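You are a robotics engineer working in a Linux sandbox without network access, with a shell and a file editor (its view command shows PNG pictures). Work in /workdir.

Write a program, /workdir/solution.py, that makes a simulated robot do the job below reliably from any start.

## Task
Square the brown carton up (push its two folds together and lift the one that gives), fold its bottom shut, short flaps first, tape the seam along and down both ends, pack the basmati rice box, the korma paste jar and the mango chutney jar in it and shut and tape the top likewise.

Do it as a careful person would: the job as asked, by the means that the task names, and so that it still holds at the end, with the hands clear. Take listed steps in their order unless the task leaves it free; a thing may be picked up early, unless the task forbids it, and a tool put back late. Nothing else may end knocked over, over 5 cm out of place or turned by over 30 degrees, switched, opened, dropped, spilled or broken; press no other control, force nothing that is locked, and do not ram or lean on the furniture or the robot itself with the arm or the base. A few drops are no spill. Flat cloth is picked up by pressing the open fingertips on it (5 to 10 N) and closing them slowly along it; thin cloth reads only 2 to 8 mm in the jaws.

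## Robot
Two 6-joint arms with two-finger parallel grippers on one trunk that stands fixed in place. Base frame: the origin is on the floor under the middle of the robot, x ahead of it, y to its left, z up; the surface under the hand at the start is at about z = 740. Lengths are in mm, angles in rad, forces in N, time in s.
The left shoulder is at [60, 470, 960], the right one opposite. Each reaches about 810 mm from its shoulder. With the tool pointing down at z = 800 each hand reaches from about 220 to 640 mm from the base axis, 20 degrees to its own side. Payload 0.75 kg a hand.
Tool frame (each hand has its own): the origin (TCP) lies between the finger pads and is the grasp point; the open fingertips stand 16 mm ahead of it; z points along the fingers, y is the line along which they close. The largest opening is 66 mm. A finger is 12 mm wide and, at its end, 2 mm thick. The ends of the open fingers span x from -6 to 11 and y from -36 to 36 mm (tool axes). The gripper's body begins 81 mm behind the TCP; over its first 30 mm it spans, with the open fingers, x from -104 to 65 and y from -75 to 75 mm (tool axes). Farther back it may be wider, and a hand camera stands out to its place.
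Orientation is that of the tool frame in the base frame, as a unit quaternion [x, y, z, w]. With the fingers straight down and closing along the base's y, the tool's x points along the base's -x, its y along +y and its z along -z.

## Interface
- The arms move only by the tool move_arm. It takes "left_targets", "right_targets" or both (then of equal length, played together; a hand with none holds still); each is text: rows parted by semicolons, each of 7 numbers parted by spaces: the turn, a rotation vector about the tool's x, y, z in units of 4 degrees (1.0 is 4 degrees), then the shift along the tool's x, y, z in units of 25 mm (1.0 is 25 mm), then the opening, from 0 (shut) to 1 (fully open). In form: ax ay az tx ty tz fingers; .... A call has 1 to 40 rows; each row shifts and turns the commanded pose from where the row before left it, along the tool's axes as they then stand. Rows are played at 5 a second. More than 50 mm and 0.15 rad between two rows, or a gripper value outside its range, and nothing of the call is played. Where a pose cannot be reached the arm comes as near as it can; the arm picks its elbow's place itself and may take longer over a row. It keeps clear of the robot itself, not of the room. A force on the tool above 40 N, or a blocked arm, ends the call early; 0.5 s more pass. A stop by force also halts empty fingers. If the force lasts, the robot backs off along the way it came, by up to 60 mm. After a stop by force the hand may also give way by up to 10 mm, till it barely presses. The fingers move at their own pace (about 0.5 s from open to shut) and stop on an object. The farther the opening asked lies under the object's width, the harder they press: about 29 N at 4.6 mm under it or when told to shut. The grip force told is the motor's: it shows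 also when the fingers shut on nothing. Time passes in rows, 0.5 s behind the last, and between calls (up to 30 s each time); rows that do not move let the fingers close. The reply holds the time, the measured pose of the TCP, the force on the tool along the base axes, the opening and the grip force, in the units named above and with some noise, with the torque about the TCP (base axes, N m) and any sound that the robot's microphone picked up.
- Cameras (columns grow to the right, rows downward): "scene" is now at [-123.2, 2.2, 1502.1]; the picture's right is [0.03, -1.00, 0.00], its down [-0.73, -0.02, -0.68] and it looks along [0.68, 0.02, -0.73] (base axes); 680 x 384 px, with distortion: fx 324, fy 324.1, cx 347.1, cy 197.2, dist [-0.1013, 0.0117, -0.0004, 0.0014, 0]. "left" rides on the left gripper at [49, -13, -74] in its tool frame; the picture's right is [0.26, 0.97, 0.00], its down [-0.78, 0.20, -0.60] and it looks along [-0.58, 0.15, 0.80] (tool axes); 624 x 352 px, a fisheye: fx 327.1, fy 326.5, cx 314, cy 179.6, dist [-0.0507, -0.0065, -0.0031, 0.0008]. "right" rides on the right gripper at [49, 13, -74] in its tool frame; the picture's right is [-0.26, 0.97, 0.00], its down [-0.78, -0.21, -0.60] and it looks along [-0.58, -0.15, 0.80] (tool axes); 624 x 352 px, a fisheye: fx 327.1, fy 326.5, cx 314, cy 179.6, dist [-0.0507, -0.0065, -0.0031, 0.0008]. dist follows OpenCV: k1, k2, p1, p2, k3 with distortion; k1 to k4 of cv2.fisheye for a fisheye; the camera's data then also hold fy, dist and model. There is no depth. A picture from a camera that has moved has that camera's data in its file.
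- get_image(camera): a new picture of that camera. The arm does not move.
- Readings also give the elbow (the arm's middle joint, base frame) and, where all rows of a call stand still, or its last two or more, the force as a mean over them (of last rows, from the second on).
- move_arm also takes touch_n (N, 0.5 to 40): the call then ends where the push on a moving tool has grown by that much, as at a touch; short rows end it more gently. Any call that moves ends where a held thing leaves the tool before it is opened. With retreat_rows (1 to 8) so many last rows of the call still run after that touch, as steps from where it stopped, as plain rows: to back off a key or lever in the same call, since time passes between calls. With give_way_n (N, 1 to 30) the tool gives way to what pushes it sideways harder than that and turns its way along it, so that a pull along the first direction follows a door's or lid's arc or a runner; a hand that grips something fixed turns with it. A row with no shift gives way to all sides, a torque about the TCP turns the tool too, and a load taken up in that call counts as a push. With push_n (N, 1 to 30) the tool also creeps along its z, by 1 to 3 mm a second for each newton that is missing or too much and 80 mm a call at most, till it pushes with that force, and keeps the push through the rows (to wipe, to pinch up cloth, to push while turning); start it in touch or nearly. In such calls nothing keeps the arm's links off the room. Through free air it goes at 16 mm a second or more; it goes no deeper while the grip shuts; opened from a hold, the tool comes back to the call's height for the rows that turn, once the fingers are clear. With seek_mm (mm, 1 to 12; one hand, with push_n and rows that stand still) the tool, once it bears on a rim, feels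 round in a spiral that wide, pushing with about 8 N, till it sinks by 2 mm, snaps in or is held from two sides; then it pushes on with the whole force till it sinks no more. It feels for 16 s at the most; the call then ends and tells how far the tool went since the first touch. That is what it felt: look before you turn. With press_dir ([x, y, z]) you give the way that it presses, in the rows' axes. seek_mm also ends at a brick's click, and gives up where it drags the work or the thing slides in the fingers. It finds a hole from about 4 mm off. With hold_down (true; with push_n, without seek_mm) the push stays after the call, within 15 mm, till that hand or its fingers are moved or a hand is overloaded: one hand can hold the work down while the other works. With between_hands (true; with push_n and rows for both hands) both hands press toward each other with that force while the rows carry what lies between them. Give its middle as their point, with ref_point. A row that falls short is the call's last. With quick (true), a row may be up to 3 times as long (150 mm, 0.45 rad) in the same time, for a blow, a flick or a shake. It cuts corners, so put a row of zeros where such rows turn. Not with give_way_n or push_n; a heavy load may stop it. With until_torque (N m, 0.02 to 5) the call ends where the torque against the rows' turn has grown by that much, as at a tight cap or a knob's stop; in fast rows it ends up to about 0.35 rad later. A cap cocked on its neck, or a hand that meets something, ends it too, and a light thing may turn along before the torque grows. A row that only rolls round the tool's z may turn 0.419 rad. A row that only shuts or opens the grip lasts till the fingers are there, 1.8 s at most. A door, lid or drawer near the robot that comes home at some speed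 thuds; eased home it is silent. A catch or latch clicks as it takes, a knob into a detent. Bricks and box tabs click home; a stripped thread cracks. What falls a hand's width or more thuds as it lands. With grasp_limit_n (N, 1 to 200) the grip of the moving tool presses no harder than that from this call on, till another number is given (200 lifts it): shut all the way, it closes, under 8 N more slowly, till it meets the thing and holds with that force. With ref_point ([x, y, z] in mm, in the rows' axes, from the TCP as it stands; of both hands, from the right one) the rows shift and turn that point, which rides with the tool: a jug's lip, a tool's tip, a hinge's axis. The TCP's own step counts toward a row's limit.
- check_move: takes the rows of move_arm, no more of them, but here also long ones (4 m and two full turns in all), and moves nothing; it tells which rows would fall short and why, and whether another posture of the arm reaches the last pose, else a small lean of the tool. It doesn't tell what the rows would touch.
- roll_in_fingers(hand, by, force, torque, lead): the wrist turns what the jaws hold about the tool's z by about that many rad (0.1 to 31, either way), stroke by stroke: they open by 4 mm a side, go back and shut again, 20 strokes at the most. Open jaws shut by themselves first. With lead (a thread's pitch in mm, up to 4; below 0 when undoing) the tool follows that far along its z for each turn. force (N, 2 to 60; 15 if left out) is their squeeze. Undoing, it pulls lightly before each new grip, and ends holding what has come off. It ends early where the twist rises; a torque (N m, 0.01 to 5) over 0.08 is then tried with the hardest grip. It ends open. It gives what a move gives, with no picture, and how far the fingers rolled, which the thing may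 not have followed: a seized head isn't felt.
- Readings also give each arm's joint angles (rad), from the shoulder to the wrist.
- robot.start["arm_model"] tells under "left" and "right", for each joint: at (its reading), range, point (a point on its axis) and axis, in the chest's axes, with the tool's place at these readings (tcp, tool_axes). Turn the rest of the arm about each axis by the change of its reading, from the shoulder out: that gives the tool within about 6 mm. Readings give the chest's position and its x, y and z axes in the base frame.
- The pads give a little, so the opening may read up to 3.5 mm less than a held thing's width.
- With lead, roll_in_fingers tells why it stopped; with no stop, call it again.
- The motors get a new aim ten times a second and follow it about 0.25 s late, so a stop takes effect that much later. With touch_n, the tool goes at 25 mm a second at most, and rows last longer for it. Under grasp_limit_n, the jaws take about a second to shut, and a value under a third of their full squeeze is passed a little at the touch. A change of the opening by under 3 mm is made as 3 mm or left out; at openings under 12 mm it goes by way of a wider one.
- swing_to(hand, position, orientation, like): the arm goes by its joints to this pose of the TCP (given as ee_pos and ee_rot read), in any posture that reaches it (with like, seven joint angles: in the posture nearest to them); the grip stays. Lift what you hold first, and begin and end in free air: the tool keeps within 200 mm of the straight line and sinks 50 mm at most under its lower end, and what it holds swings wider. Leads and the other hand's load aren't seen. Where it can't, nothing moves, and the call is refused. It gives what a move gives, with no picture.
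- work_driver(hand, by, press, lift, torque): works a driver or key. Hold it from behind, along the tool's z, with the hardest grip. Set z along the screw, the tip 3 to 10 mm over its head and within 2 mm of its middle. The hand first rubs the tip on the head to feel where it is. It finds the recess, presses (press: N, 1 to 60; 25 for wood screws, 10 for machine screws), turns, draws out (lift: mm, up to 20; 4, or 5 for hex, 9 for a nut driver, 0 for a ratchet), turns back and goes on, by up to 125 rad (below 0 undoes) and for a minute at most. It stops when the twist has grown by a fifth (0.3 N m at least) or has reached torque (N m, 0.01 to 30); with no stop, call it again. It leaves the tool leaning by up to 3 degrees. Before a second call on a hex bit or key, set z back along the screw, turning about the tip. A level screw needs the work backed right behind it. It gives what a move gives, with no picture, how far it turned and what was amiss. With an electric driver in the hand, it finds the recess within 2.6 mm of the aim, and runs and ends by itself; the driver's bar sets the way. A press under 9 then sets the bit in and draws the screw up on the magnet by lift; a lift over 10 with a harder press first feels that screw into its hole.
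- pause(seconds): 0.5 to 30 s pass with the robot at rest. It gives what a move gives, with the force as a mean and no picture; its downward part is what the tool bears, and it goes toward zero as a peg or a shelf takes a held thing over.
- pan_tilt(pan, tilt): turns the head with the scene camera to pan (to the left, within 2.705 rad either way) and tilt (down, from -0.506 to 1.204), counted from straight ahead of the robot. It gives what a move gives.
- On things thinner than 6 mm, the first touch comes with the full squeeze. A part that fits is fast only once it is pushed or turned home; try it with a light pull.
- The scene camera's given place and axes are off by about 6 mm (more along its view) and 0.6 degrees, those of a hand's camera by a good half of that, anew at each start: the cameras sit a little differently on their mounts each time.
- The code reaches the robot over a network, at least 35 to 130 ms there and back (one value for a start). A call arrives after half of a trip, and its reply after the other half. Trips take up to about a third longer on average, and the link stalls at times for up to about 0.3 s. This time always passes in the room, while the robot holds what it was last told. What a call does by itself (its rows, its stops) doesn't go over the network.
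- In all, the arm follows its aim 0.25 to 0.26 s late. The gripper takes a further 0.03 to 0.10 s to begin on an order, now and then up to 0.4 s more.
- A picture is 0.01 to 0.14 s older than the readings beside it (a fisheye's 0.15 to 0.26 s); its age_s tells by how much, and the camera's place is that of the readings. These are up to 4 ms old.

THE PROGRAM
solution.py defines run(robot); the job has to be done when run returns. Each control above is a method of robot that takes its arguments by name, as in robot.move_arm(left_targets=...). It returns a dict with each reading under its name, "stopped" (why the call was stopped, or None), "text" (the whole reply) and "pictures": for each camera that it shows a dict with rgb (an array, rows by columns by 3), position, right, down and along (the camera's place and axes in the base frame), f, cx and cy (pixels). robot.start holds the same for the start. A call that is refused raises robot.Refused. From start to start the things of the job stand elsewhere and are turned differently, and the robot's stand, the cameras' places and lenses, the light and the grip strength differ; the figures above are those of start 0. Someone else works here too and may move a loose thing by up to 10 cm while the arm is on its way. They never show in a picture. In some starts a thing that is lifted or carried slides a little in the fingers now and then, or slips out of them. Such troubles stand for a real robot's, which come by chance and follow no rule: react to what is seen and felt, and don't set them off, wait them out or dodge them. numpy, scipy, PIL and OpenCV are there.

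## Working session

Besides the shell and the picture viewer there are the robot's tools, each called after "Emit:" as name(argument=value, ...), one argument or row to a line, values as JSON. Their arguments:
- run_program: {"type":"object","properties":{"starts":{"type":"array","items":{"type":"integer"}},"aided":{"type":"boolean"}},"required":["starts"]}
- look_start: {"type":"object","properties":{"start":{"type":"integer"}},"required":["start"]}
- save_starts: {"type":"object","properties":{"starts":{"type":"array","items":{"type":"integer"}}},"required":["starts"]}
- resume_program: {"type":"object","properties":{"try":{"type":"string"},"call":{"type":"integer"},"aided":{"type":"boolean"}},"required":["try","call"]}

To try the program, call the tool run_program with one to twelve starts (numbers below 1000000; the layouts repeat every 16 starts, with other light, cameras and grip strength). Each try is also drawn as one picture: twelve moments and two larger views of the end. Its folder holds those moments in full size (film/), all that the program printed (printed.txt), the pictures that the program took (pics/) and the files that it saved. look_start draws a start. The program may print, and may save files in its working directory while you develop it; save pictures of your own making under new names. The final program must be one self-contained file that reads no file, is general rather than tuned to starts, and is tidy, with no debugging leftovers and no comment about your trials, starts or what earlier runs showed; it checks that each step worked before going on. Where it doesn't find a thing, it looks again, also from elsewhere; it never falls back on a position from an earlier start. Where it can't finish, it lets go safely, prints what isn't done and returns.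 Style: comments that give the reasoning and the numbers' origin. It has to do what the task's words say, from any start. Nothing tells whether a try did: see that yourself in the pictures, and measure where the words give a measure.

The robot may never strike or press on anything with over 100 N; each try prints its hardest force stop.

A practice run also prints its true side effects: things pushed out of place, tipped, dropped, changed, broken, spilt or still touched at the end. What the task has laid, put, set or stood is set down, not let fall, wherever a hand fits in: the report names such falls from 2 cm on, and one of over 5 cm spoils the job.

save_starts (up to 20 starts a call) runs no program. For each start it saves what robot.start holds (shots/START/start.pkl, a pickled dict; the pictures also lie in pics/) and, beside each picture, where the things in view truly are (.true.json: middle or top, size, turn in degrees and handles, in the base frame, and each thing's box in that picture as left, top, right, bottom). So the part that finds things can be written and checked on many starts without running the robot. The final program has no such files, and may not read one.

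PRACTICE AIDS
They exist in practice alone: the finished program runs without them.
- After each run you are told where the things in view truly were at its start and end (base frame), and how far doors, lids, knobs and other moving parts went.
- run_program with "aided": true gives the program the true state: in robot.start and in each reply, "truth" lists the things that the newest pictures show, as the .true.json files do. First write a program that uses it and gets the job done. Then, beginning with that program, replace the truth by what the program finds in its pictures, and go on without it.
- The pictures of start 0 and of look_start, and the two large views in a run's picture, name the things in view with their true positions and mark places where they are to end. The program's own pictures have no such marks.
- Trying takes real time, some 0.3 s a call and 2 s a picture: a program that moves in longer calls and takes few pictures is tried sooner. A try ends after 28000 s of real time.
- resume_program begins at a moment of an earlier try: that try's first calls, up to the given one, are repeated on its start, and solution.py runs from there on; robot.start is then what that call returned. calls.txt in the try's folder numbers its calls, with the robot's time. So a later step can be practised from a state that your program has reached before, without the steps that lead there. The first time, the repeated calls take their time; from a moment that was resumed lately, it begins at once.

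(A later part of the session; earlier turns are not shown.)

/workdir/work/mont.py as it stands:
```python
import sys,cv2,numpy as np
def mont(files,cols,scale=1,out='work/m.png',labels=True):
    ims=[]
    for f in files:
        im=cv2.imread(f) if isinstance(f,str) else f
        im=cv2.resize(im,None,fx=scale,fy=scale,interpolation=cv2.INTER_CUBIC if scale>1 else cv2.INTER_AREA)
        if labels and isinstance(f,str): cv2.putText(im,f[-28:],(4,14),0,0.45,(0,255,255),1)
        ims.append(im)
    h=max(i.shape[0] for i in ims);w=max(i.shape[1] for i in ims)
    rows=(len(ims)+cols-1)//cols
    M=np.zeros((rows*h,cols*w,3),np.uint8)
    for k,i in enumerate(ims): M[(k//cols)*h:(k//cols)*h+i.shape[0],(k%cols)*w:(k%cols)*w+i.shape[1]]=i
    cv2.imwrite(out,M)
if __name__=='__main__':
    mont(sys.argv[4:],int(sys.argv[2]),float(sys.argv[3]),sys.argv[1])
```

View /workdir/work/m.png

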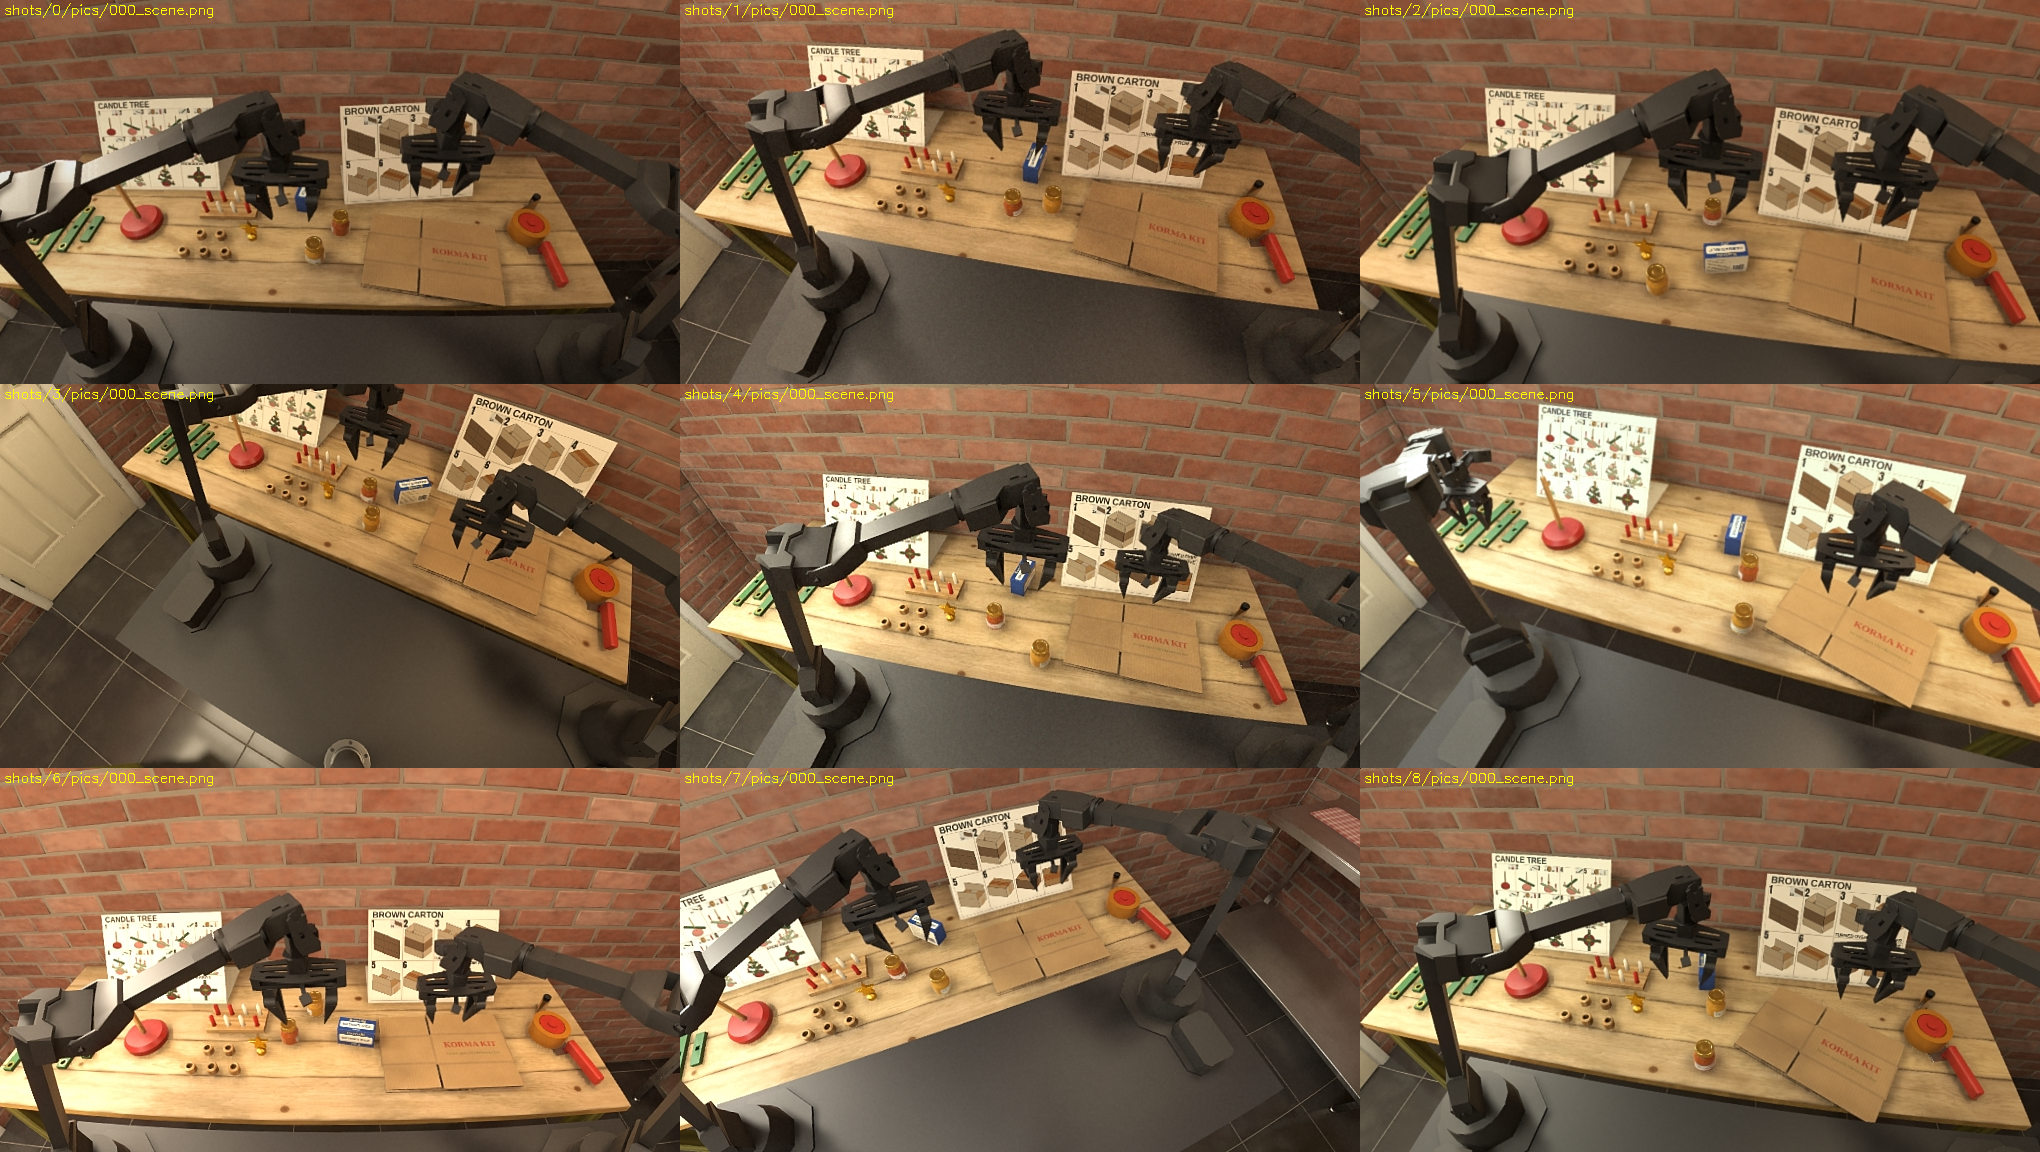

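View /workdir/work/m2.png

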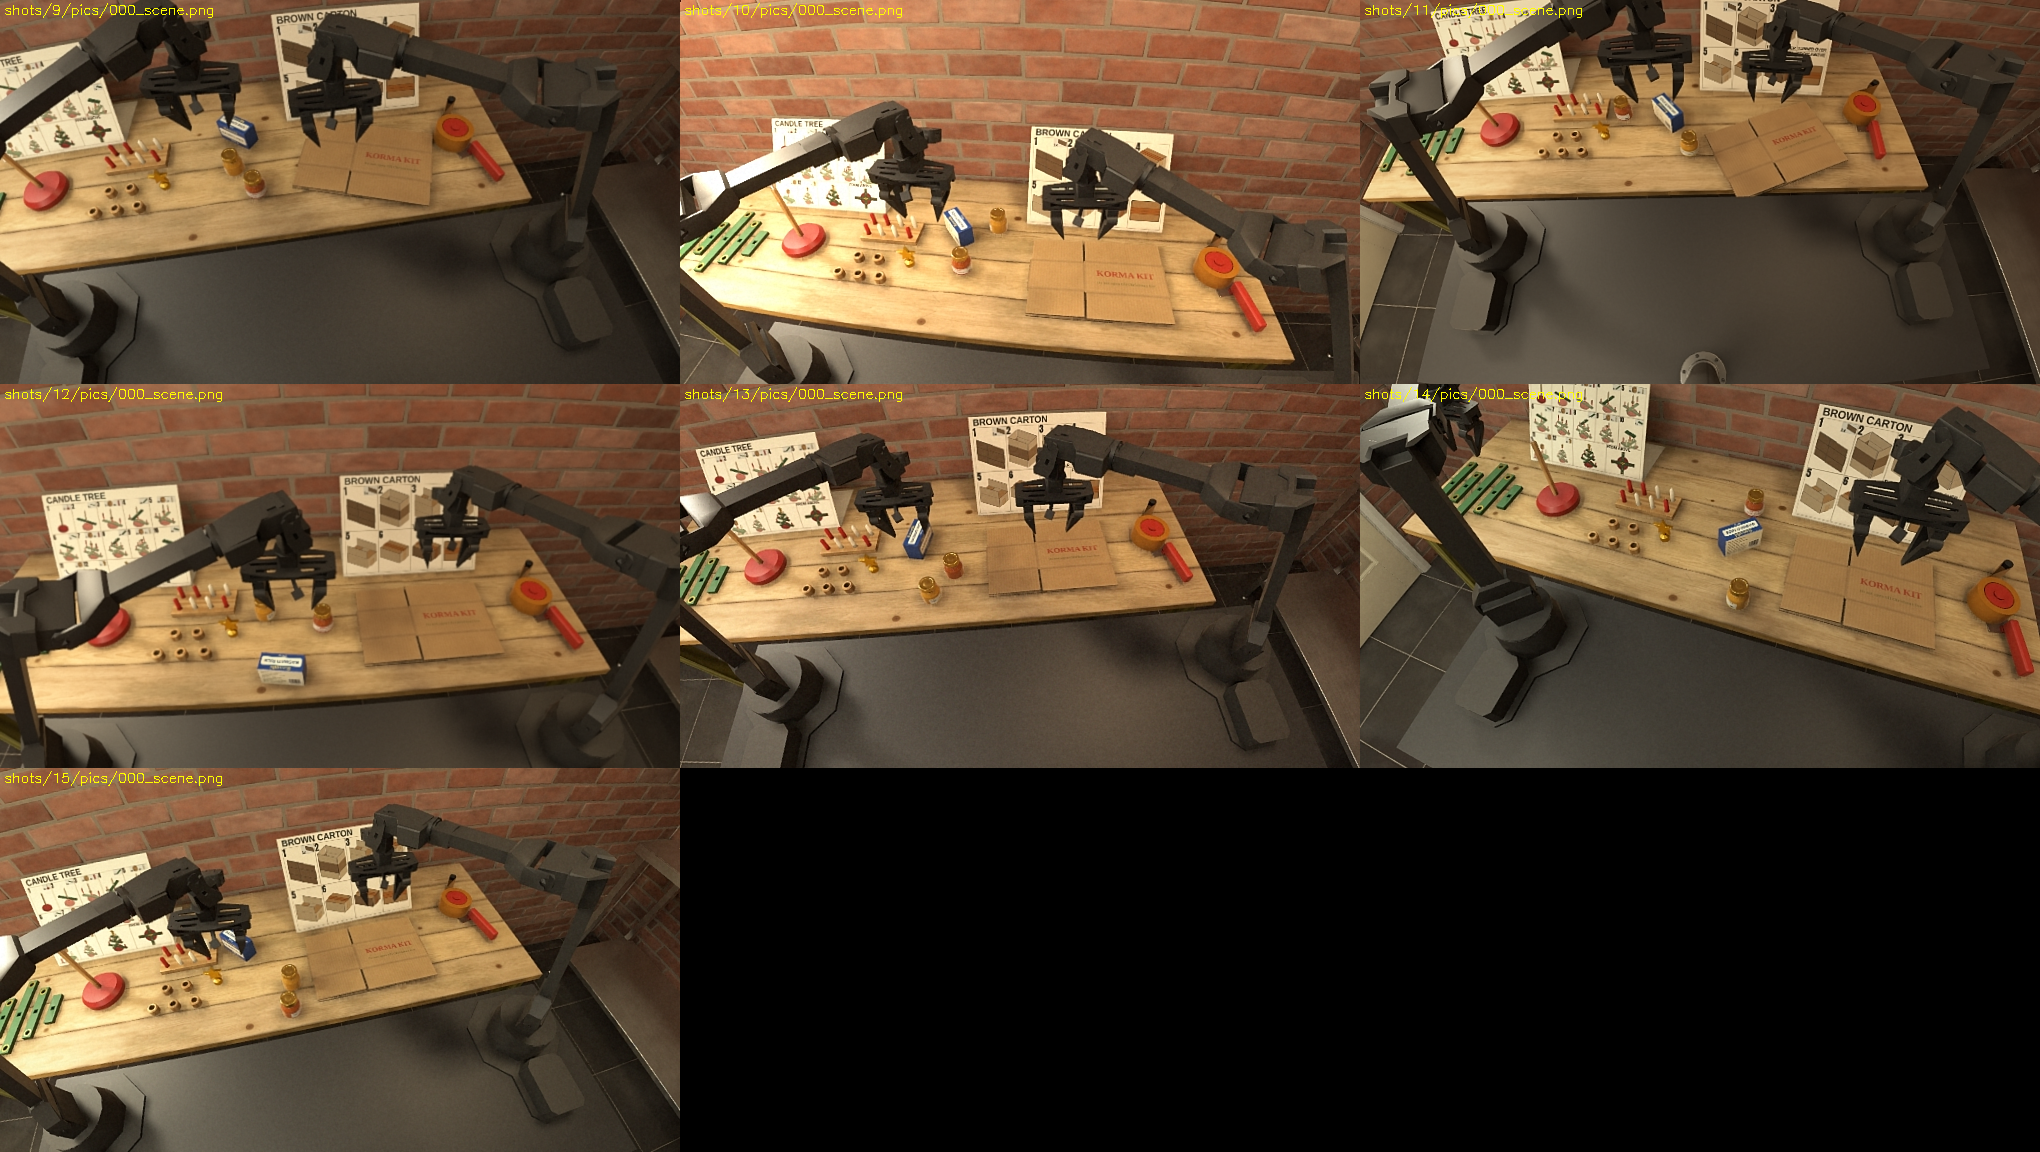

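View /workdir/work/m3.png

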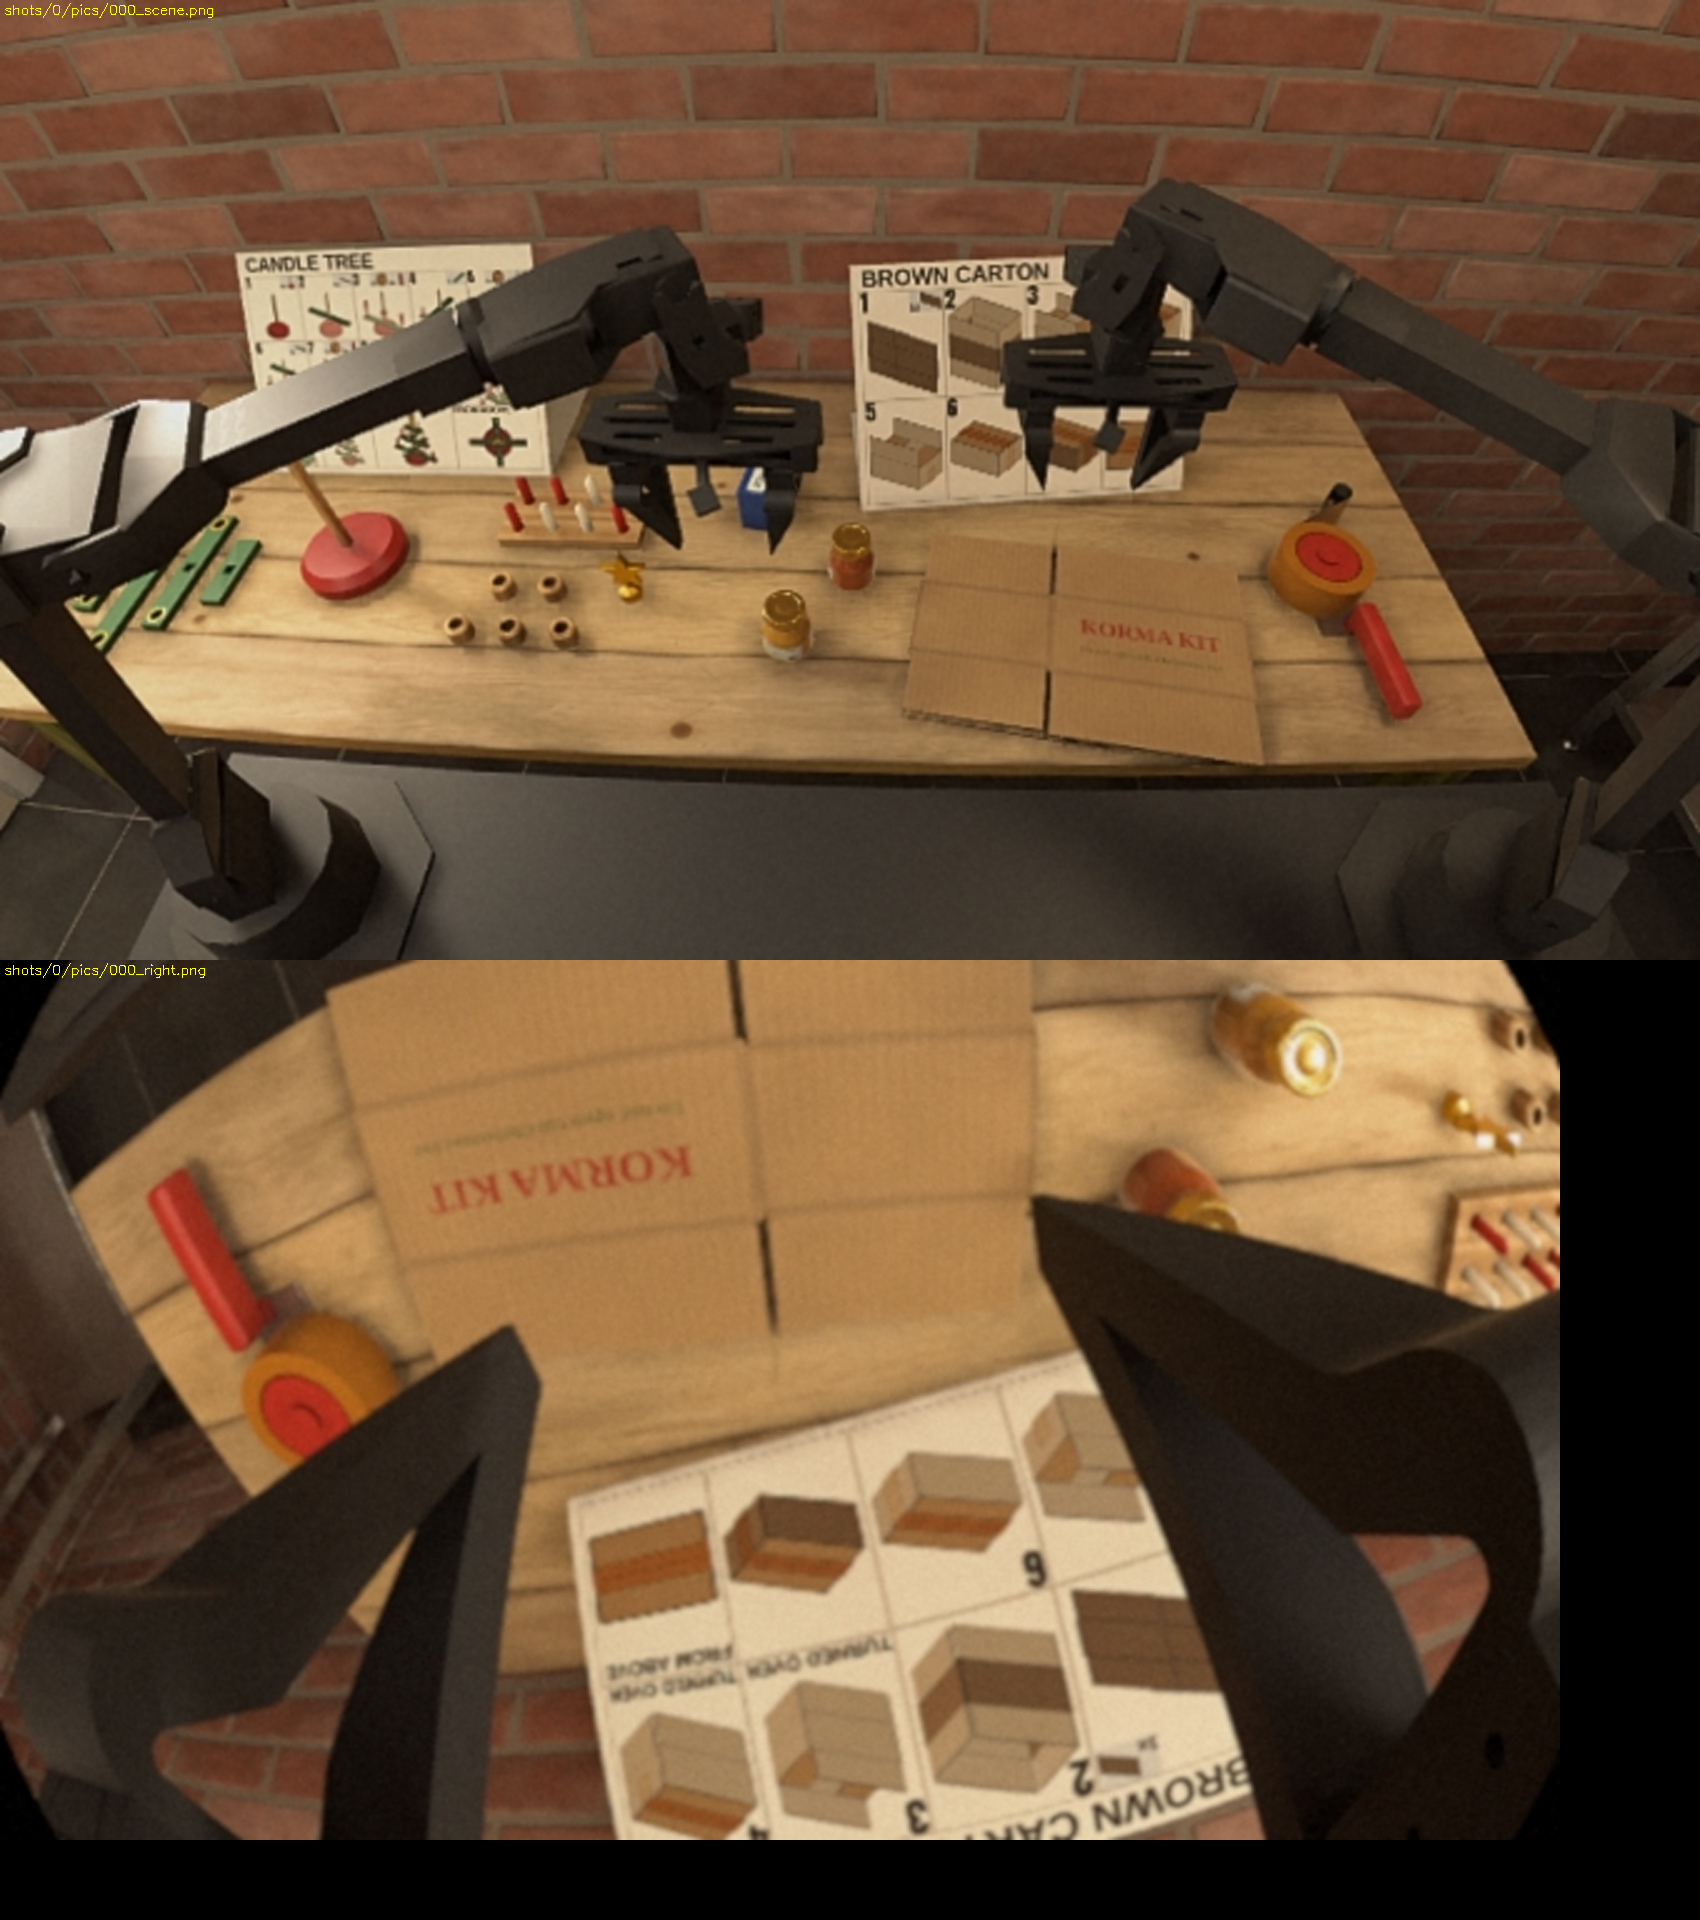

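```bash
cd /workdir; python3 -c "
import json,pickle,glob
names={}
for s in range(16):
    th={}
    for c in ['scene','left','right']:
        for t in json.load(open(f'shots/{s}/pics/000_{c}.true.json'))['things']:
            th[t['name']]=t; names.setdefault(t['name'],t)
    st=pickle.load(open(f'shots/{s}/start.pkl','rb'))
    print(s, st['chest position'], st['left_ee_pos'], st['right_ee_pos'], st['head pan, tilt'], st['pictures']['scene']['position'], st['pictures']['scene']['f'])
    for n in ['brown carton inside','basmati rice box','korma paste jar','mango chutney jar','gold star']+[k for k in th if 'tape' in k or 'gun' in k or 'disp' in k]:
        t=th.get(n)
        if t: print('   ',n,t.get('centre',t.get('top')),t.get('size'),t.get('yaw'))
for n,t in names.items(): print({k:v for k,v in t.items() if k!='box'})
"
```

```text
0 [0.0, -0.1, 960.1] [264.0, 118.3, 1071.7] [316.5, -156.5, 1083.4] [0.026, 0.817] [-123.2    2.2 1502.1] 324.0
    brown carton inside [360.0, -138.0, 818.0] [208.0, 138.0] -99.0
    basmati rice box [599.0, 146.0, 773.0] [105.0, 46.0, 66.0] 169.0
    korma paste jar [384.0, 104.0, 773.0] [54.0, 54.0, 66.0] -155.0
    mango chutney jar [480.0, 38.0, 773.0] [54.0, 54.0, 66.0] 110.0
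    gold star [445.0, 295.0, 777.0] [55.0, 27.0, 75.0] -90.0
1 [-0.1, 0.0, 960.0] [329.6, 126.4, 1050.9] [364.9, -202.0, 1017.9] [0.178, 0.913] [-129.9   13.8 1494.4] 329.8
    brown carton inside [349.0, -133.0, 818.0] [208.0, 138.0] -100.0
    basmati rice box [548.0, 122.0, 773.0] [105.0, 46.0, 66.0] -7.0
    korma paste jar [419.0, 52.0, 773.0] [54.0, 54.0, 66.0] 98.0
    mango chutney jar [389.0, 158.0, 773.0] [54.0, 54.0, 66.0] 29.0
2 [0.0, -0.0, 959.8] [280.8, 67.5, 1083.6] [302.0, -183.8, 1076.9] [0.126, 0.782] [-122.1   10.7 1505.2] 357.7
    brown carton inside [357.0, -239.0, 818.0] [208.0, 138.0] -102.0
    basmati rice box [400.0, 42.0, 773.0] [105.0, 46.0, 66.0] 103.0
    korma paste jar [312.0, 194.0, 773.0] [54.0, 54.0, 66.0] 125.0
    mango chutney jar [545.0, 93.0, 773.0] [54.0, 54.0, 66.0] -130.0
    gold star [395.0, 245.0, 777.0] [55.0, 27.0, 75.0] -90.0
3 [-0.1, -0.1, 959.9] [382.7, 232.2, 1005.7] [279.5, -68.8, 962.5] [0.466, 1.093] [-147.8   29.8 1481.4] 298.6
    brown carton inside [400.0, -55.0, 818.0] [208.0, 138.0] -90.0
    basmati rice box [561.0, 149.0, 773.0] [105.0, 46.0, 66.0] 129.0
    korma paste jar [395.0, 218.0, 773.0] [54.0, 54.0, 66.0] 142.0
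    mango chutney jar [500.0, 273.0, 773.0] [54.0, 54.0, 66.0] -144.0
    gold star [445.0, 395.0, 777.0] [55.0, 27.0, 75.0] -90.0
4 [0.0, 0.0, 960.1] [272.3, 95.7, 1081.6] [385.2, -158.1, 963.8] [0.187, 0.817] [-124.6   15.6 1502.3] 309.1
    brown carton inside [372.0, -120.0, 818.0] [208.0, 138.0] -95.0
    basmati rice box [576.0, 154.0, 773.0] [105.0, 46.0, 66.0] -12.0
    korma paste jar [304.0, 58.0, 773.0] [54.0, 54.0, 66.0] 22.0
    mango chutney jar [403.0, 205.0, 773.0] [54.0, 54.0, 66.0] -109.0
    red tape gun [406.0, -518.0, 769.0] [307.0, 125.0, 58.0] 11.0
5 [0.0, 0.1, 960.0] [306.9, 734.3, 981.9] [339.8, -90.8, 1007.6] [0.309, 0.869] [-129.9   24.5 1497.9] 374.2
    brown carton inside [435.0, -70.0, 818.0] [208.0, 138.0] -108.0
    basmati rice box [664.0, 201.0, 773.0] [105.0, 46.0, 66.0] -175.0
    korma paste jar [383.0, 107.0, 773.0] [54.0, 54.0, 66.0] -79.0
    mango chutney jar [548.0, 132.0, 773.0] [54.0, 54.0, 66.0] 138.0
6 [-0.0, 0.0, 960.1] [278.9, 74.7, 1084.8] [352.3, -222.3, 992.6] [-0.009, 0.681] [-1.1680e+02 -8.0000e-01  1.5141e+03] 324.1
    brown carton inside [400.0, -205.0, 818.0] [208.0, 138.0] -90.0
    basmati rice box [490.0, -28.0, 773.0] [105.0, 46.0, 66.0] -100.0
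    korma paste jar [604.0, 99.0, 773.0] [54.0, 54.0, 66.0] 142.0
    mango chutney jar [493.0, 167.0, 773.0] [54.0, 54.0, 66.0] 62.0
    gold star [445.0, 245.0, 777.0] [55.0, 27.0, 75.0] -90.0
7 [-0.2, -0.0, 960.2] [282.1, 59.7, 1052.9] [386.5, -291.8, 997.7] [-0.382, 0.981] [-138.3  -27.7 1489.2] 300.0
    brown carton inside [350.0, -205.0, 818.0] [208.0, 138.0] -90.0
    basmati rice box [560.0, 41.0, 773.0] [105.0, 46.0, 66.0] 42.0
    korma paste jar [353.0, 42.0, 773.0] [54.0, 54.0, 66.0] 1.0
    mango chutney jar [447.0, 156.0, 773.0] [54.0, 54.0, 66.0] -149.0
8 [0.0, -0.1, 960.0] [331.3, 121.7, 1022.6] [358.7, -212.5, 1005.5] [0.161, 0.78] [-122.4   13.7 1505.3] 351.1
    brown carton inside [396.0, -111.0, 818.0] [208.0, 138.0] -117.0
    basmati rice box [599.0, 126.0, 773.0] [105.0, 46.0, 66.0] 9.0
    korma paste jar [477.0, 81.0, 773.0] [54.0, 54.0, 66.0] 10.0
    mango chutney jar [314.0, 87.0, 773.0] [54.0, 54.0, 66.0] -32.0
    gold star [445.0, 295.0, 777.0] [55.0, 27.0, 75.0] -90.0
9 [0.0, -0.0, 960.0] [315.2, 160.1, 1074.1] [280.7, -65.5, 1030.9] [-0.159, 1.014] [-136.   -11.4 1486.9] 336.1
    brown carton inside [424.0, -82.0, 818.0] [208.0, 138.0] -109.0
    basmati rice box [588.0, 188.0, 773.0] [105.0, 46.0, 66.0] -128.0
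    korma paste jar [471.0, 200.0, 773.0] [54.0, 54.0, 66.0] 116.0
    mango chutney jar [387.0, 139.0, 773.0] [54.0, 54.0, 66.0] -82.0
    gold star [445.0, 395.0, 777.0] [55.0, 27.0, 75.0] -90.0
10 [0.1, 0.0, 959.8] [331.3, 254.7, 1065.1] [347.1, -58.0, 1024.1] [0.091, 0.709] [-118.3    8.  1511.6] 341.0
    brown carton inside [400.0, -55.0, 818.0] [208.0, 138.0] -90.0
    basmati rice box [572.0, 280.0, 773.0] [105.0, 46.0, 66.0] 40.0
    korma paste jar [610.0, 165.0, 773.0] [54.0, 54.0, 66.0] 123.0
    mango chutney jar [447.0, 241.0, 773.0] [54.0, 54.0, 66.0] -113.0
    gold star [445.0, 395.0, 777.0] [55.0, 27.0, 75.0] -90.0
11 [-0.2, -0.0, 960.1] [276.8, 80.8, 1080.2] [381.8, -165.7, 962.9] [-0.026, 1.108] [-141.9   -1.7 1480.4] 296.1
    brown carton inside [320.0, -178.0, 818.0] [208.0, 138.0] -69.0
    basmati rice box [507.0, 96.0, 773.0] [105.0, 46.0, 66.0] 36.0
    korma paste jar [386.0, 29.0, 773.0] [54.0, 54.0, 66.0] -58.0
    mango chutney jar [531.0, 242.0, 773.0] [54.0, 54.0, 66.0] -148.0
12 [0.1, -0.0, 959.9] [283.7, 52.8, 1043.3] [420.8, -273.9, 994.7] [-0.079, 0.782] [-120.7   -6.8 1504.4] 352.0
    brown carton inside [400.0, -205.0, 818.0] [208.0, 138.0] -90.0
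    basmati rice box [308.0, 101.0, 773.0] [105.0, 46.0, 66.0] 82.0
    korma paste jar [505.0, 160.0, 773.0] [54.0, 54.0, 66.0] 32.0
    mango chutney jar [455.0, 0.0, 773.0] [54.0, 54.0, 66.0] -84.0
13 [0.1, 0.0, 959.9] [361.9, 207.6, 987.3] [335.7, -106.6, 990.1] [-0.098, 0.983] [-133.3   -7.2 1489.2] 312.2
    brown carton inside [400.0, -55.0, 818.0] [208.0, 138.0] -90.0
    basmati rice box [524.0, 259.0, 773.0] [105.0, 46.0, 66.0] -13.0
    korma paste jar [334.0, 209.0, 773.0] [54.0, 54.0, 66.0] 10.0
    mango chutney jar [411.0, 149.0, 773.0] [54.0, 54.0, 66.0] 101.0
    gold star [445.0, 395.0, 777.0] [55.0, 27.0, 75.0] -90.0
14 [-0.0, 0.0, 960.0] [319.0, 724.6, 1057.9] [265.5, -113.7, 1077.3] [0.318, 0.974] [-136.2   23.4 1489.8] 361.6
    brown carton inside [400.0, -105.0, 818.0] [208.0, 138.0] -90.0
    basmati rice box [484.0, 146.0, 773.0] [105.0, 46.0, 66.0] 132.0
    korma paste jar [313.0, 103.0, 773.0] [54.0, 54.0, 66.0] 172.0
    mango chutney jar [619.0, 138.0, 773.0] [54.0, 54.0, 66.0] -79.0
15 [-0.1, 0.1, 960.0] [322.2, 144.0, 1008.3] [403.1, -233.5, 1009.2] [-0.229, 0.93] [-131.8  -17.6 1493. ] 301.5
    brown carton inside [392.0, -146.0, 818.0] [208.0, 138.0] -89.0
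    basmati rice box [556.0, 176.0, 773.0] [105.0, 46.0, 66.0] -138.0
    korma paste jar [387.0, 24.0, 773.0] [54.0, 54.0, 66.0] 79.0
    mango chutney jar [299.0, 35.0, 773.0] [54.0, 54.0, 66.0] 11.0
    gold star [445.0, 245.0, 777.0] [55.0, 27.0, 75.0] -90.0
{'name': 'basmati rice box', 'centre': [599.0, 146.0, 773.0], 'size': [105.0, 46.0, 66.0], 'yaw': 169.0, 'tilt': 0, 'foot_top_z': [740.0, 806.0]}
{'name': 'brown carton inside', 'top': [360.0, -138.0, 818.0], 'size': [208.0, 138.0], 'yaw': -99.0}
{'name': 'korma paste jar', 'centre': [384.0, 104.0, 773.0], 'size': [54.0, 54.0, 66.0], 'yaw': -155.0, 'tilt': 0, 'foot_top_z': [740.0, 806.0]}
{'name': 'mango chutney jar', 'centre': [480.0, 38.0, 773.0], 'size': [54.0, 54.0, 66.0], 'yaw': 110.0, 'tilt': 0, 'foot_top_z': [740.0, 806.0]}
{'name': 'lid', 'centre': [384.0, 104.0, 802.0], 'size': [46.0, 46.0, 14.0], 'yaw': -155.0, 'tilt': 0, 'foot_top_z': [795.0, 809.0]}
{'name': 'brown carton left bottom flap', 'centre': [326.0, -97.0, 748.0], 'handles': [[293.0, -116.0, 749.0]], 'moves': 'turns', 'axis': [-0.16, -0.99, 0.03], 'pivot': [364.0, -103.0, 748.0], 'now': 0.0, 'shut_open': [90.0, 0.0]}
{'name': 'brown carton front bottom flap', 'centre': [317.0, -131.0, 742.0], 'handles': [[293.0, -91.0, 742.0]], 'moves': 'turns', 'axis': [0.16, 0.99, 0.0], 'pivot': [355.0, -137.0, 742.0], 'now': 0.0, 'shut_open': [90.0, 0.0]}
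{'name': 'brown carton left wall', 'centre': [410.0, -111.0, 748.0], 'moves': 'turns', 'axis': [-0.99, 0.16, 0.0], 'pivot': [398.0, -185.0, 749.0], 'now': 2.0, 'shut_open': [90.0, 0.0]}
{'name': 'brown carton back bottom flap', 'centre': [293.0, -279.0, 751.0], 'handles': [[257.0, -309.0, 751.0]], 'moves': 'turns', 'axis': [-0.16, -0.99, 0.0], 'pivot': [330.0, -285.0, 751.0], 'now': 0.0, 'shut_open': [90.0, 0.0]}
{'name': 'brown carton back wall', 'centre': [380.0, -293.0, 751.0], 'moves': 'turns', 'axis': [-0.99, 0.16, 0.0], 'pivot': [362.0, -402.0, 749.0], 'now': 178.0, 'shut_open': [90.0, 0.0]}
{'name': 'brown carton left top flap', 'centre': [494.0, -125.0, 748.0], 'handles': [[523.0, -129.0, 748.0]], 'moves': 'turns', 'axis': [0.16, 0.99, -0.03], 'pivot': [456.0, -118.0, 748.0], 'now': 0.0, 'shut_open': [90.0, 0.0]}
{'name': 'brown carton front top flap', 'centre': [492.0, -160.0, 742.0], 'handles': [[522.0, -165.0, 742.0]], 'moves': 'turns', 'axis': [-0.16, -0.99, 0.0], 'pivot': [454.0, -154.0, 742.0], 'now': 0.0, 'shut_open': [90.0, 0.0]}
{'name': 'brown carton back top flap', 'centre': [468.0, -308.0, 751.0], 'handles': [[497.0, -313.0, 751.0]], 'moves': 'turns', 'axis': [0.16, 0.99, 0.0], 'pivot': [430.0, -302.0, 751.0], 'now': 0.0, 'shut_open': [90.0, 0.0]}
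{'name': 'gold star', 'centre': [445.0, 295.0, 777.0], 'size': [55.0, 27.0, 75.0], 'yaw': -90.0, 'tilt': 0, 'foot_top_z': [740.0, 815.0]}
{'name': 'wooden bead', 'centre': [380.0, 356.0, 752.0], 'size': [30.0, 30.0, 25.0], 'yaw': 90.0, 'tilt': 0, 'foot_top_z': [740.0, 765.0]}
{'name': 'brown carton', 'centre': [393.0, -140.0, 742.0], 'size': [220.0, 101.0, 4.0], 'yaw': -100.0, 'tilt': 0, 'foot_top_z': [740.0, 743.0]}
{'name': 'carton leaflet', 'centre': [647.0, -166.0, 873.0], 'size': [420.0, 193.0, 265.0], 'yaw': -87.0, 'tilt': 0, 'foot_top_z': [740.0, 1005.0]}
{'name': 'red candle', 'centre': [532.0, 423.0, 773.0], 'size': [13.0, 13.0, 54.0], 'yaw': 90.0, 'tilt': 0, 'foot_top_z': [746.0, 800.0]}
{'name': 'red tape gun', 'centre': [406.0, -518.0, 769.0], 'size': [307.0, 125.0, 58.0], 'yaw': 11.0, 'tilt': 0, 'foot_top_z': [740.0, 798.0], 'handles': [[318.0, -553.0, 769.0]]}
{'name': 'red tree stand', 'centre': [535.0, 710.0, 855.0], 'size': [130.0, 130.0, 231.0], 'yaw': -90.0, 'tilt': 0, 'foot_top_z': [740.0, 971.0]}
```

```bash
cd /workdir; cat > solution.py <<'EOF'
import numpy as np, os, json
from scipy.spatial.transform import Rotation as Rot
def run(robot):
    print(os.getcwd(), os.listdir('.'), os.path.exists('/workdir/work/mont.py'))
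    print([a for a in dir(robot) if not a.startswith('_')])
    for t in robot.start['truth']: print(t)
    r=robot.move_arm(right_targets='0 0 0 0 0 0 1')
    print(r['text']); print(r.keys()); print(r['pictures'].keys())
    r=robot.move_arm(right_targets=';'.join(['0 0 0 0 -1.5 0 1']*8))
    print(r['text']); print(r['pictures'].keys())
    r=robot.move_arm(right_targets='0 0 0 0 0 0 1')
    print(r['text'])
    r=robot.move_arm(right_targets='0 0 0 0 0 0 1')
    print(r['text'])
    r=robot.get_image(camera='right')
    print(r['text']); print(r.keys())
    for t in r['truth']: print(t)
    r=robot.check_move(right_targets='0 0 0 0 0 40 1')
    print(r)
    r=robot.move_arm(right_targets=';'.join(['0 0 0 0 0 1 1']*5))
    print(r['text'])
    r=robot.get_image(camera='right')
    r=robot.pan_tilt(pan=-0.3,tilt=0.8)
    print(r['text']); print(r['pictures'].keys())
    r=robot.get_image(camera='scene')
EOF
```

```text
(no output)
```

Emit:
run_program(
  starts=[0],
  aided=true,
)

```text
start 0: the program ran to its end; ended at 8 s after 10 calls; force stops 0; side effects: none; picture: runs/002_start0/film.png
truly, at the start (base frame, mm): basmati rice box middle [599.0, 146.0, 773.0], turned 169.0 degrees; brown carton inside top [360.0, -138.0, 818.0], turned -99.0 degrees; korma paste jar middle [384.0, 104.0, 773.0], turned -155.0 degrees; mango chutney jar middle [480.0, 38.0, 773.0], turned 110.0 degrees; lid middle [384.0, 104.0, 802.0], turned -155.0 degrees; brown carton left bottom flap middle [326.0, -97.0, 748.0], turned to 0.0 degrees (shut 90.0, open 0.0); brown carton front bottom flap middle [317.0, -131.0, 742.0], turned to 0.0 degrees (shut 90.0, open 0.0); brown carton left wall middle [410.0, -111.0, 748.0], turned to 2.0 degrees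 (shut 90.0, open 0.0); lid middle [480.0, 38.0, 802.0], turned 110.0 degrees; brown carton back bottom flap middle [293.0, -279.0, 751.0], turned to 0.0 degrees (shut 90.0, open 0.0); brown carton back wall middle [380.0, -293.0, 751.0], turned to 178.0 degrees (shut 90.0, open 0.0); brown carton left top flap middle [494.0, -125.0, 748.0], turned to 0.0 degrees (shut 90.0, open 0.0); brown carton front top flap middle [492.0, -160.0, 742.0], turned to 0.0 degrees (shut 90.0, open 0.0); brown carton back top flap middle [468.0, -308.0, 751.0], turned to 0.0 degrees (shut 90.0, open 0.0); gold star middle [445.0, 295.0, 777.0], turned -90.0 degrees; wooden bead middle [380.0, 356.0, 752.0], turned 90.0 degrees
truly, at the end (base frame, mm): basmati rice box middle [599.0, 146.0, 773.0], turned 169.0 degrees; brown carton inside top [360.0, -138.0, 818.0], turned -99.0 degrees; korma paste jar middle [384.0, 104.0, 773.0], turned -155.0 degrees; mango chutney jar middle [480.0, 38.0, 773.0], turned 110.0 degrees; red tape gun middle [438.0, -523.0, 769.0], turned 1.0 degrees; brown carton right wall middle [375.0, -328.0, 744.0], turned to 2.0 degrees (shut 90.0, open 0.0); brown carton right bottom flap middle [291.0, -314.0, 744.0], turned to -0.0 degrees (shut 90.0, open 0.0); brown carton back wall middle [380.0, -293.0, 751.0], turned to 178.0 degrees (shut 90.0, open 0.0); brown carton back bottom flap middle [293.0, -279.0, 751.0], turned to 0.0 degrees (shut 90.0, open 0.0); brown carton right top flap middle [458.0, -342.0, 744.0], turned to -0.0 degrees (shut 90.0, open 0.0); lid middle [384.0, 104.0, 802.0], turned -155.0 degrees; brown carton back top flap middle [468.0, -308.0, 751.0], turned to 0.0 degrees (shut 90.0, open 0.0); lid middle [480.0, 38.0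, 802.0], turned 110.0 degrees; brown carton left bottom flap middle [326.0, -97.0, 748.0], turned to 0.0 degrees (shut 90.0, open 0.0); brown carton front bottom flap middle [317.0, -131.0, 742.0], turned to 0.0 degrees (shut 90.0, open 0.0); gold star middle [445.0, 295.0, 777.0], turned -90.0 degrees
truly, parts that move: brown carton left bottom flap turns from 90 (shut) to 0 (open) degrees: 0 at the start, 0 to 0 on the way, 0 at the end; brown carton front bottom flap turns from 90 (shut) to 0 (open) degrees: 0 at the start, 0 to 0 on the way, 0 at the end; brown carton left wall turns from 90 (shut) to 0 (open) degrees: 2 at the start, 2 to 2 on the way, 2 at the end; brown carton back bottom flap turns from 90 (shut) to 0 (open) degrees: 0 at the start, 0 to 0 on the way, 0 at the end; brown carton back wall turns from 90 (shut) to 0 (open) degrees: 178 at the start, 178 to 178 on the way, 178 at the end; brown carton left top flap turns from 90 (shut) to 0 (open) degrees: 0 at the start, 0 to 0 on the way, 0 at the end; brown carton front top flap turns from 90 (shut) to 0 (open) degrees: 0 at the start, 0 to 0 on the way, 0 at the end; brown carton back top flap turns from 90 (shut) to 0 (open) degrees: 0 at the start, 0 to 0 on the way, 0 at the end
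.0], 'now': 0.0, 'shut_open': [90.0, 0.0]}, {'name': 'brown carton back top flap', 'centre': [468.0, -308.0, 751.0], 'handles': [[497.0, -313.0, 751.0]], 'moves': 'turns', 'axis': [0.16, 0.99, 0.0], 'pivot': [430.0, -302.0, 751.0], 'now': 0.0, 'shut_open': [90.0, 0.0]}, {'name': 'gold star', 'centre': [445.0, 295.0, 777.0], 'size': [55.0, 27.0, 75.0], 'yaw': -90.0, 'tilt': 0, 'foot_top_z': [740.0, 815.0]}, {'name': 'brown carton front bottom flap', 'centre': [317.0, -131.0, 742.0], 'handles': [[293.0, -91.0, 742.0]], 'moves': 'turns', 'axis': [0.16, 0.99, 0.0], 'pivot': [355.0, -137.0, 742.0], 'now': 0.0, 'shut_open': [90.0, 0.0]}, {'name': 'wooden bead', 'centre': [380.0, 356.0, 752.0], 'size': [30.0, 30.0, 25.0], 'yaw': 90.0, 'tilt': 0, 'foot_top_z': [740.0, 765.0]}, {'name': 'brown carton left wall', 'centre': [410.0, -111.0, 748.0], 'moves': 'turns', 'axis': [-0.99, 0.16, 0.0], 'pivot': [398.0, -185.0, 749.0], 'now': 2.0, 'shut_open': [90.0, 0.0]}], 'pictures': {}}
time: 6.4
left_ee_pos: [264.0, 118.3, 1071.7]
left_ee_rot: [0.001, 1.0, 0.007, -0.004]
left_contact_force: [0.4, -1.2, 1.5]
left_moment: [0.04, 0.01, -0.01]
left_width: 65.9
left_grip_force: 0.0
left_joint angles: [1.045, 0.176, 0.0, 1.306, 0.0, 1.676, 1.042]
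left_elbow: [116.0, 374.0, 1244.7]
right_ee_pos: [315.5, -455.8, 965.3]
right_ee_rot: [-0.002, 1.0, 0.001, -0.001]
right_contact_force: [0.8, 0.5, 3.4]
right_moment: [0.12, 0.16, -0.07]
right_width: 65.9
right_grip_force: 0.0
right_joint angles: [0.052, -0.284, 0.0, 2.192, 0.003, 1.234, 0.045]
right_elbow: [33.3, -471.0, 1265.0]
right joints allow a turn about the tool's z of: [2.967, -2.967]
chest position: [0.0, -0.1, 960.1]
chest axes: [[1.0, 0.0, 0.0], [0.0, 1.0, 0.0], [0.0, 0.0, 1.0]]
head pan, tilt: [0.026, 0.817]
time: 7.8
left_ee_pos: [264.0, 118.3, 1071.7]
left_ee_rot: [0.001, 1.0, 0.007, -0.004]
left_contact_force: [0.2, -1.4, 1.3]
left_moment: [0.02, 0.05, 0.0]
left_width: 65.9
left_grip_force: 0.0
left_joint angles: [1.045, 0.176, 0.0, 1.306, 0.0, 1.676, 1.042]
left_elbow: [116.0, 374.0, 1244.7]
right_ee_pos: [315.5, -455.9, 964.6]
right_ee_rot: [-0.002, 1.0, 0.001, 0.0]
right_contact_force: [0.3, 0.8, 4.3]
right_moment: [0.03, 0.21, -0.01]
right_width: 65.9
right_grip_force: 0.0
right_joint angles: [0.052, -0.283, 0.0, 2.194, 0.003, 1.23, 0.045]
right_elbow: [33.3, -471.0, 1265.0]
chest position: [0.0, -0.1, 960.1]
chest axes: [[1.0, 0.0, 0.0], [0.0, 1.0, 0.0], [0.0, 0.0, 1.0]]
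head pan, tilt: [-0.298, 0.798]
dict_keys([])
```

```bash
cd /workdir; ls -R runs/002_start0; cat runs/002_start0/calls.txt; grep -v -E "^left_|chest|^\{'name'" runs/002_start0/printed.txt | cut -c1-700; grep "tape gun" runs/002_start0/printed.txt | cut -c1-400
```

```text
runs/002_start0:
calls.txt
film
film.png
pics
printed.txt
solution.py

runs/002_start0/film:
00_0s.png
01_0s.png
02_6s.png
03_6s.png
04_6s.png
05_6s.png
06_8s.png
07_8s.png
08_8s.png
09_8s.png
10_8s.png
11_8s.png

runs/002_start0/pics:
000_left.json
000_left.png
000_right.json
000_right.png
000_scene.json
000_scene.png
005_right.json
005_right.png
009_right.json
009_right.png
011_scene.json
011_scene.png
1 0.8 s move_arm
2 3.0 s move_arm
3 3.8 s move_arm
4 4.6 s move_arm
5 4.7 s get_image
6 4.8 s check_move
7 6.4 s move_arm
8 6.5 s get_image
9 7.8 s pan_tilt
10 7.9 s get_image
/workdir/runs/002_start0 ['.link', 'solution.py', 'printed.txt', 'pics'] True
['Refused', 'start']
time: 0.8
right_ee_pos: [316.1, -156.2, 1083.4]
right_ee_rot: [-0.002, 1.0, -0.005, -0.004]
right_contact_force: [-0.9, -0.2, -0.8]
right_mean force: [-0.57, -0.52, -0.48]
right_moment: [-0.09, -0.1, -0.02]
right_width: 65.9
right_grip_force: 0.2
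right_joint angles: [0.887, 0.173, 0.0, 1.271, 0.0, 1.712, 0.881]
right_elbow: [129.9, -385.0, 1245.0]
right joints allow a turn about the tool's z of: [2.094, -3.84]
head pan, tilt: [0.026, 0.817]
dict_keys([])
time: 3.0
right_ee_pos: [319.9, -456.2, 1085.0]
right_ee_rot: [-0.002, 1.0, 0.001, -0.006]
right_contact_force: [7.4, 0.4, 2.4]
right_moment: [0.08, -0.17, 0.0]
right_width: 65.9
right_grip_force: 0.0
right_joint angles: [0.052, -0.316, 0.0, 1.817, 0.002, 1.655, 0.049]
right_elbow: [22.9, -472.0, 1264.0]
right joints allow a turn about the tool's z of: [2.967, -2.967]
head pan, tilt: [0.026, 0.817]
dict_keys([])
time: 3.8
right_ee_pos: [319.7, -456.2, 1085.1]
right_ee_rot: [-0.003, 1.0, 0.001, -0.006]
right_contact_force: [7.8, 1.5, 3.2]
right_mean force: [8.03, 0.95, 3.13]
right_moment: [0.09, -0.14, 0.0]
right_width: 65.9
right_grip_force: 0.1
right_joint angles: [0.052, -0.316, 0.0, 1.817, 0.002, 1.655, 0.047]
right_elbow: [22.9, -472.0, 1264.0]
right joints allow a turn about the tool's z of: [2.967, -2.967]
head pan, tilt: [0.026, 0.817]
time: 4.6
right_ee_pos: [319.7, -456.2, 1085.1]
right_ee_rot: [-0.003, 1.0, 0.001, -0.006]
right_contact_force: [9.4, 0.4, 3.0]
right_mean force: [7.72, 0.9, 3.03]
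right_moment: [0.11, -0.13, 0.0]
right_width: 65.9
right_grip_force: 0.2
right_joint angles: [0.052, -0.316, 0.0, 1.817, 0.002, 1.655, 0.047]
right_elbow: [22.9, -472.0, 1264.0]
right joints allow a turn about the tool's z of: [2.967, -2.967]
head pan, tilt: [0.026, 0.817]
taken
dict_keys(['stopped', 'text', 'taken', 'truth', 'pictures'])
{'stopped': None, 'text': 'right hand would fall short: row 1 (row 1: joint 2 at its end (1 is at the shoulder); short by 422.0 mm and 0.0 rad; no clear posture reaches the last pose from here)', 'right hand would fall short': 'row 1 (row 1: joint 2 at its end (1 is at the shoulder); short by 422.0 mm and 0.0 rad; no clear posture reaches the last pose from here)', 'truth': [{'name': 'basmati rice box', 'centre': [599.0, 146.0, 773.0], 'size': [105.0, 46.0, 66.0], 'yaw': 169.0, 'tilt': 0, 'foot_top_z': [740.0, 806.0]}, {'name': 'brown carton inside', 'top': [360.0, -138.0, 818.0], 'size': [208.0, 138.0], 'yaw': -99.0}, {'name': 'korma paste jar', 'centre': [384.0, 104.0, 773.0], 'size': [54.
time: 6.4
right_ee_pos: [315.5, -455.8, 965.3]
right_ee_rot: [-0.002, 1.0, 0.001, -0.001]
right_contact_force: [0.8, 0.5, 3.4]
right_moment: [0.12, 0.16, -0.07]
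right_width: 65.9
right_grip_force: 0.0
right_joint angles: [0.052, -0.284, 0.0, 2.192, 0.003, 1.234, 0.045]
right_elbow: [33.3, -471.0, 1265.0]
right joints allow a turn about the tool's z of: [2.967, -2.967]
head pan, tilt: [0.026, 0.817]
time: 7.8
right_ee_pos: [315.5, -455.9, 964.6]
right_ee_rot: [-0.002, 1.0, 0.001, 0.0]
right_contact_force: [0.3, 0.8, 4.3]
right_moment: [0.03, 0.21, -0.01]
right_width: 65.9
right_grip_force: 0.0
right_joint angles: [0.052, -0.283, 0.0, 2.194, 0.003, 1.23, 0.045]
right_elbow: [33.3, -471.0, 1265.0]
head pan, tilt: [-0.298, 0.798]
dict_keys([])
{'name': 'red tape gun', 'centre': [438.0, -523.0, 769.0], 'size': [307.0, 125.0, 58.0], 'yaw': 1.0, 'tilt': 0, 'foot_top_z': [740.0, 798.0], 'handles': [[344.0, -542.0, 769.0]]}
{'stopped': None, 'text': 'right hand would fall short: row 1 (row 1: joint 2 at its end (1 is at the shoulder); short by 422.0 mm and 0.0 rad; no clear posture reaches the last pose from here)', 'right hand would fall short': 'row 1 (row 1: joint 2 at its end (1 is at the shoulder); short by 422.0 mm and 0.0 rad; no clear posture reaches the last pose from here)', 'truth': [{'name': 'basmati rice
```

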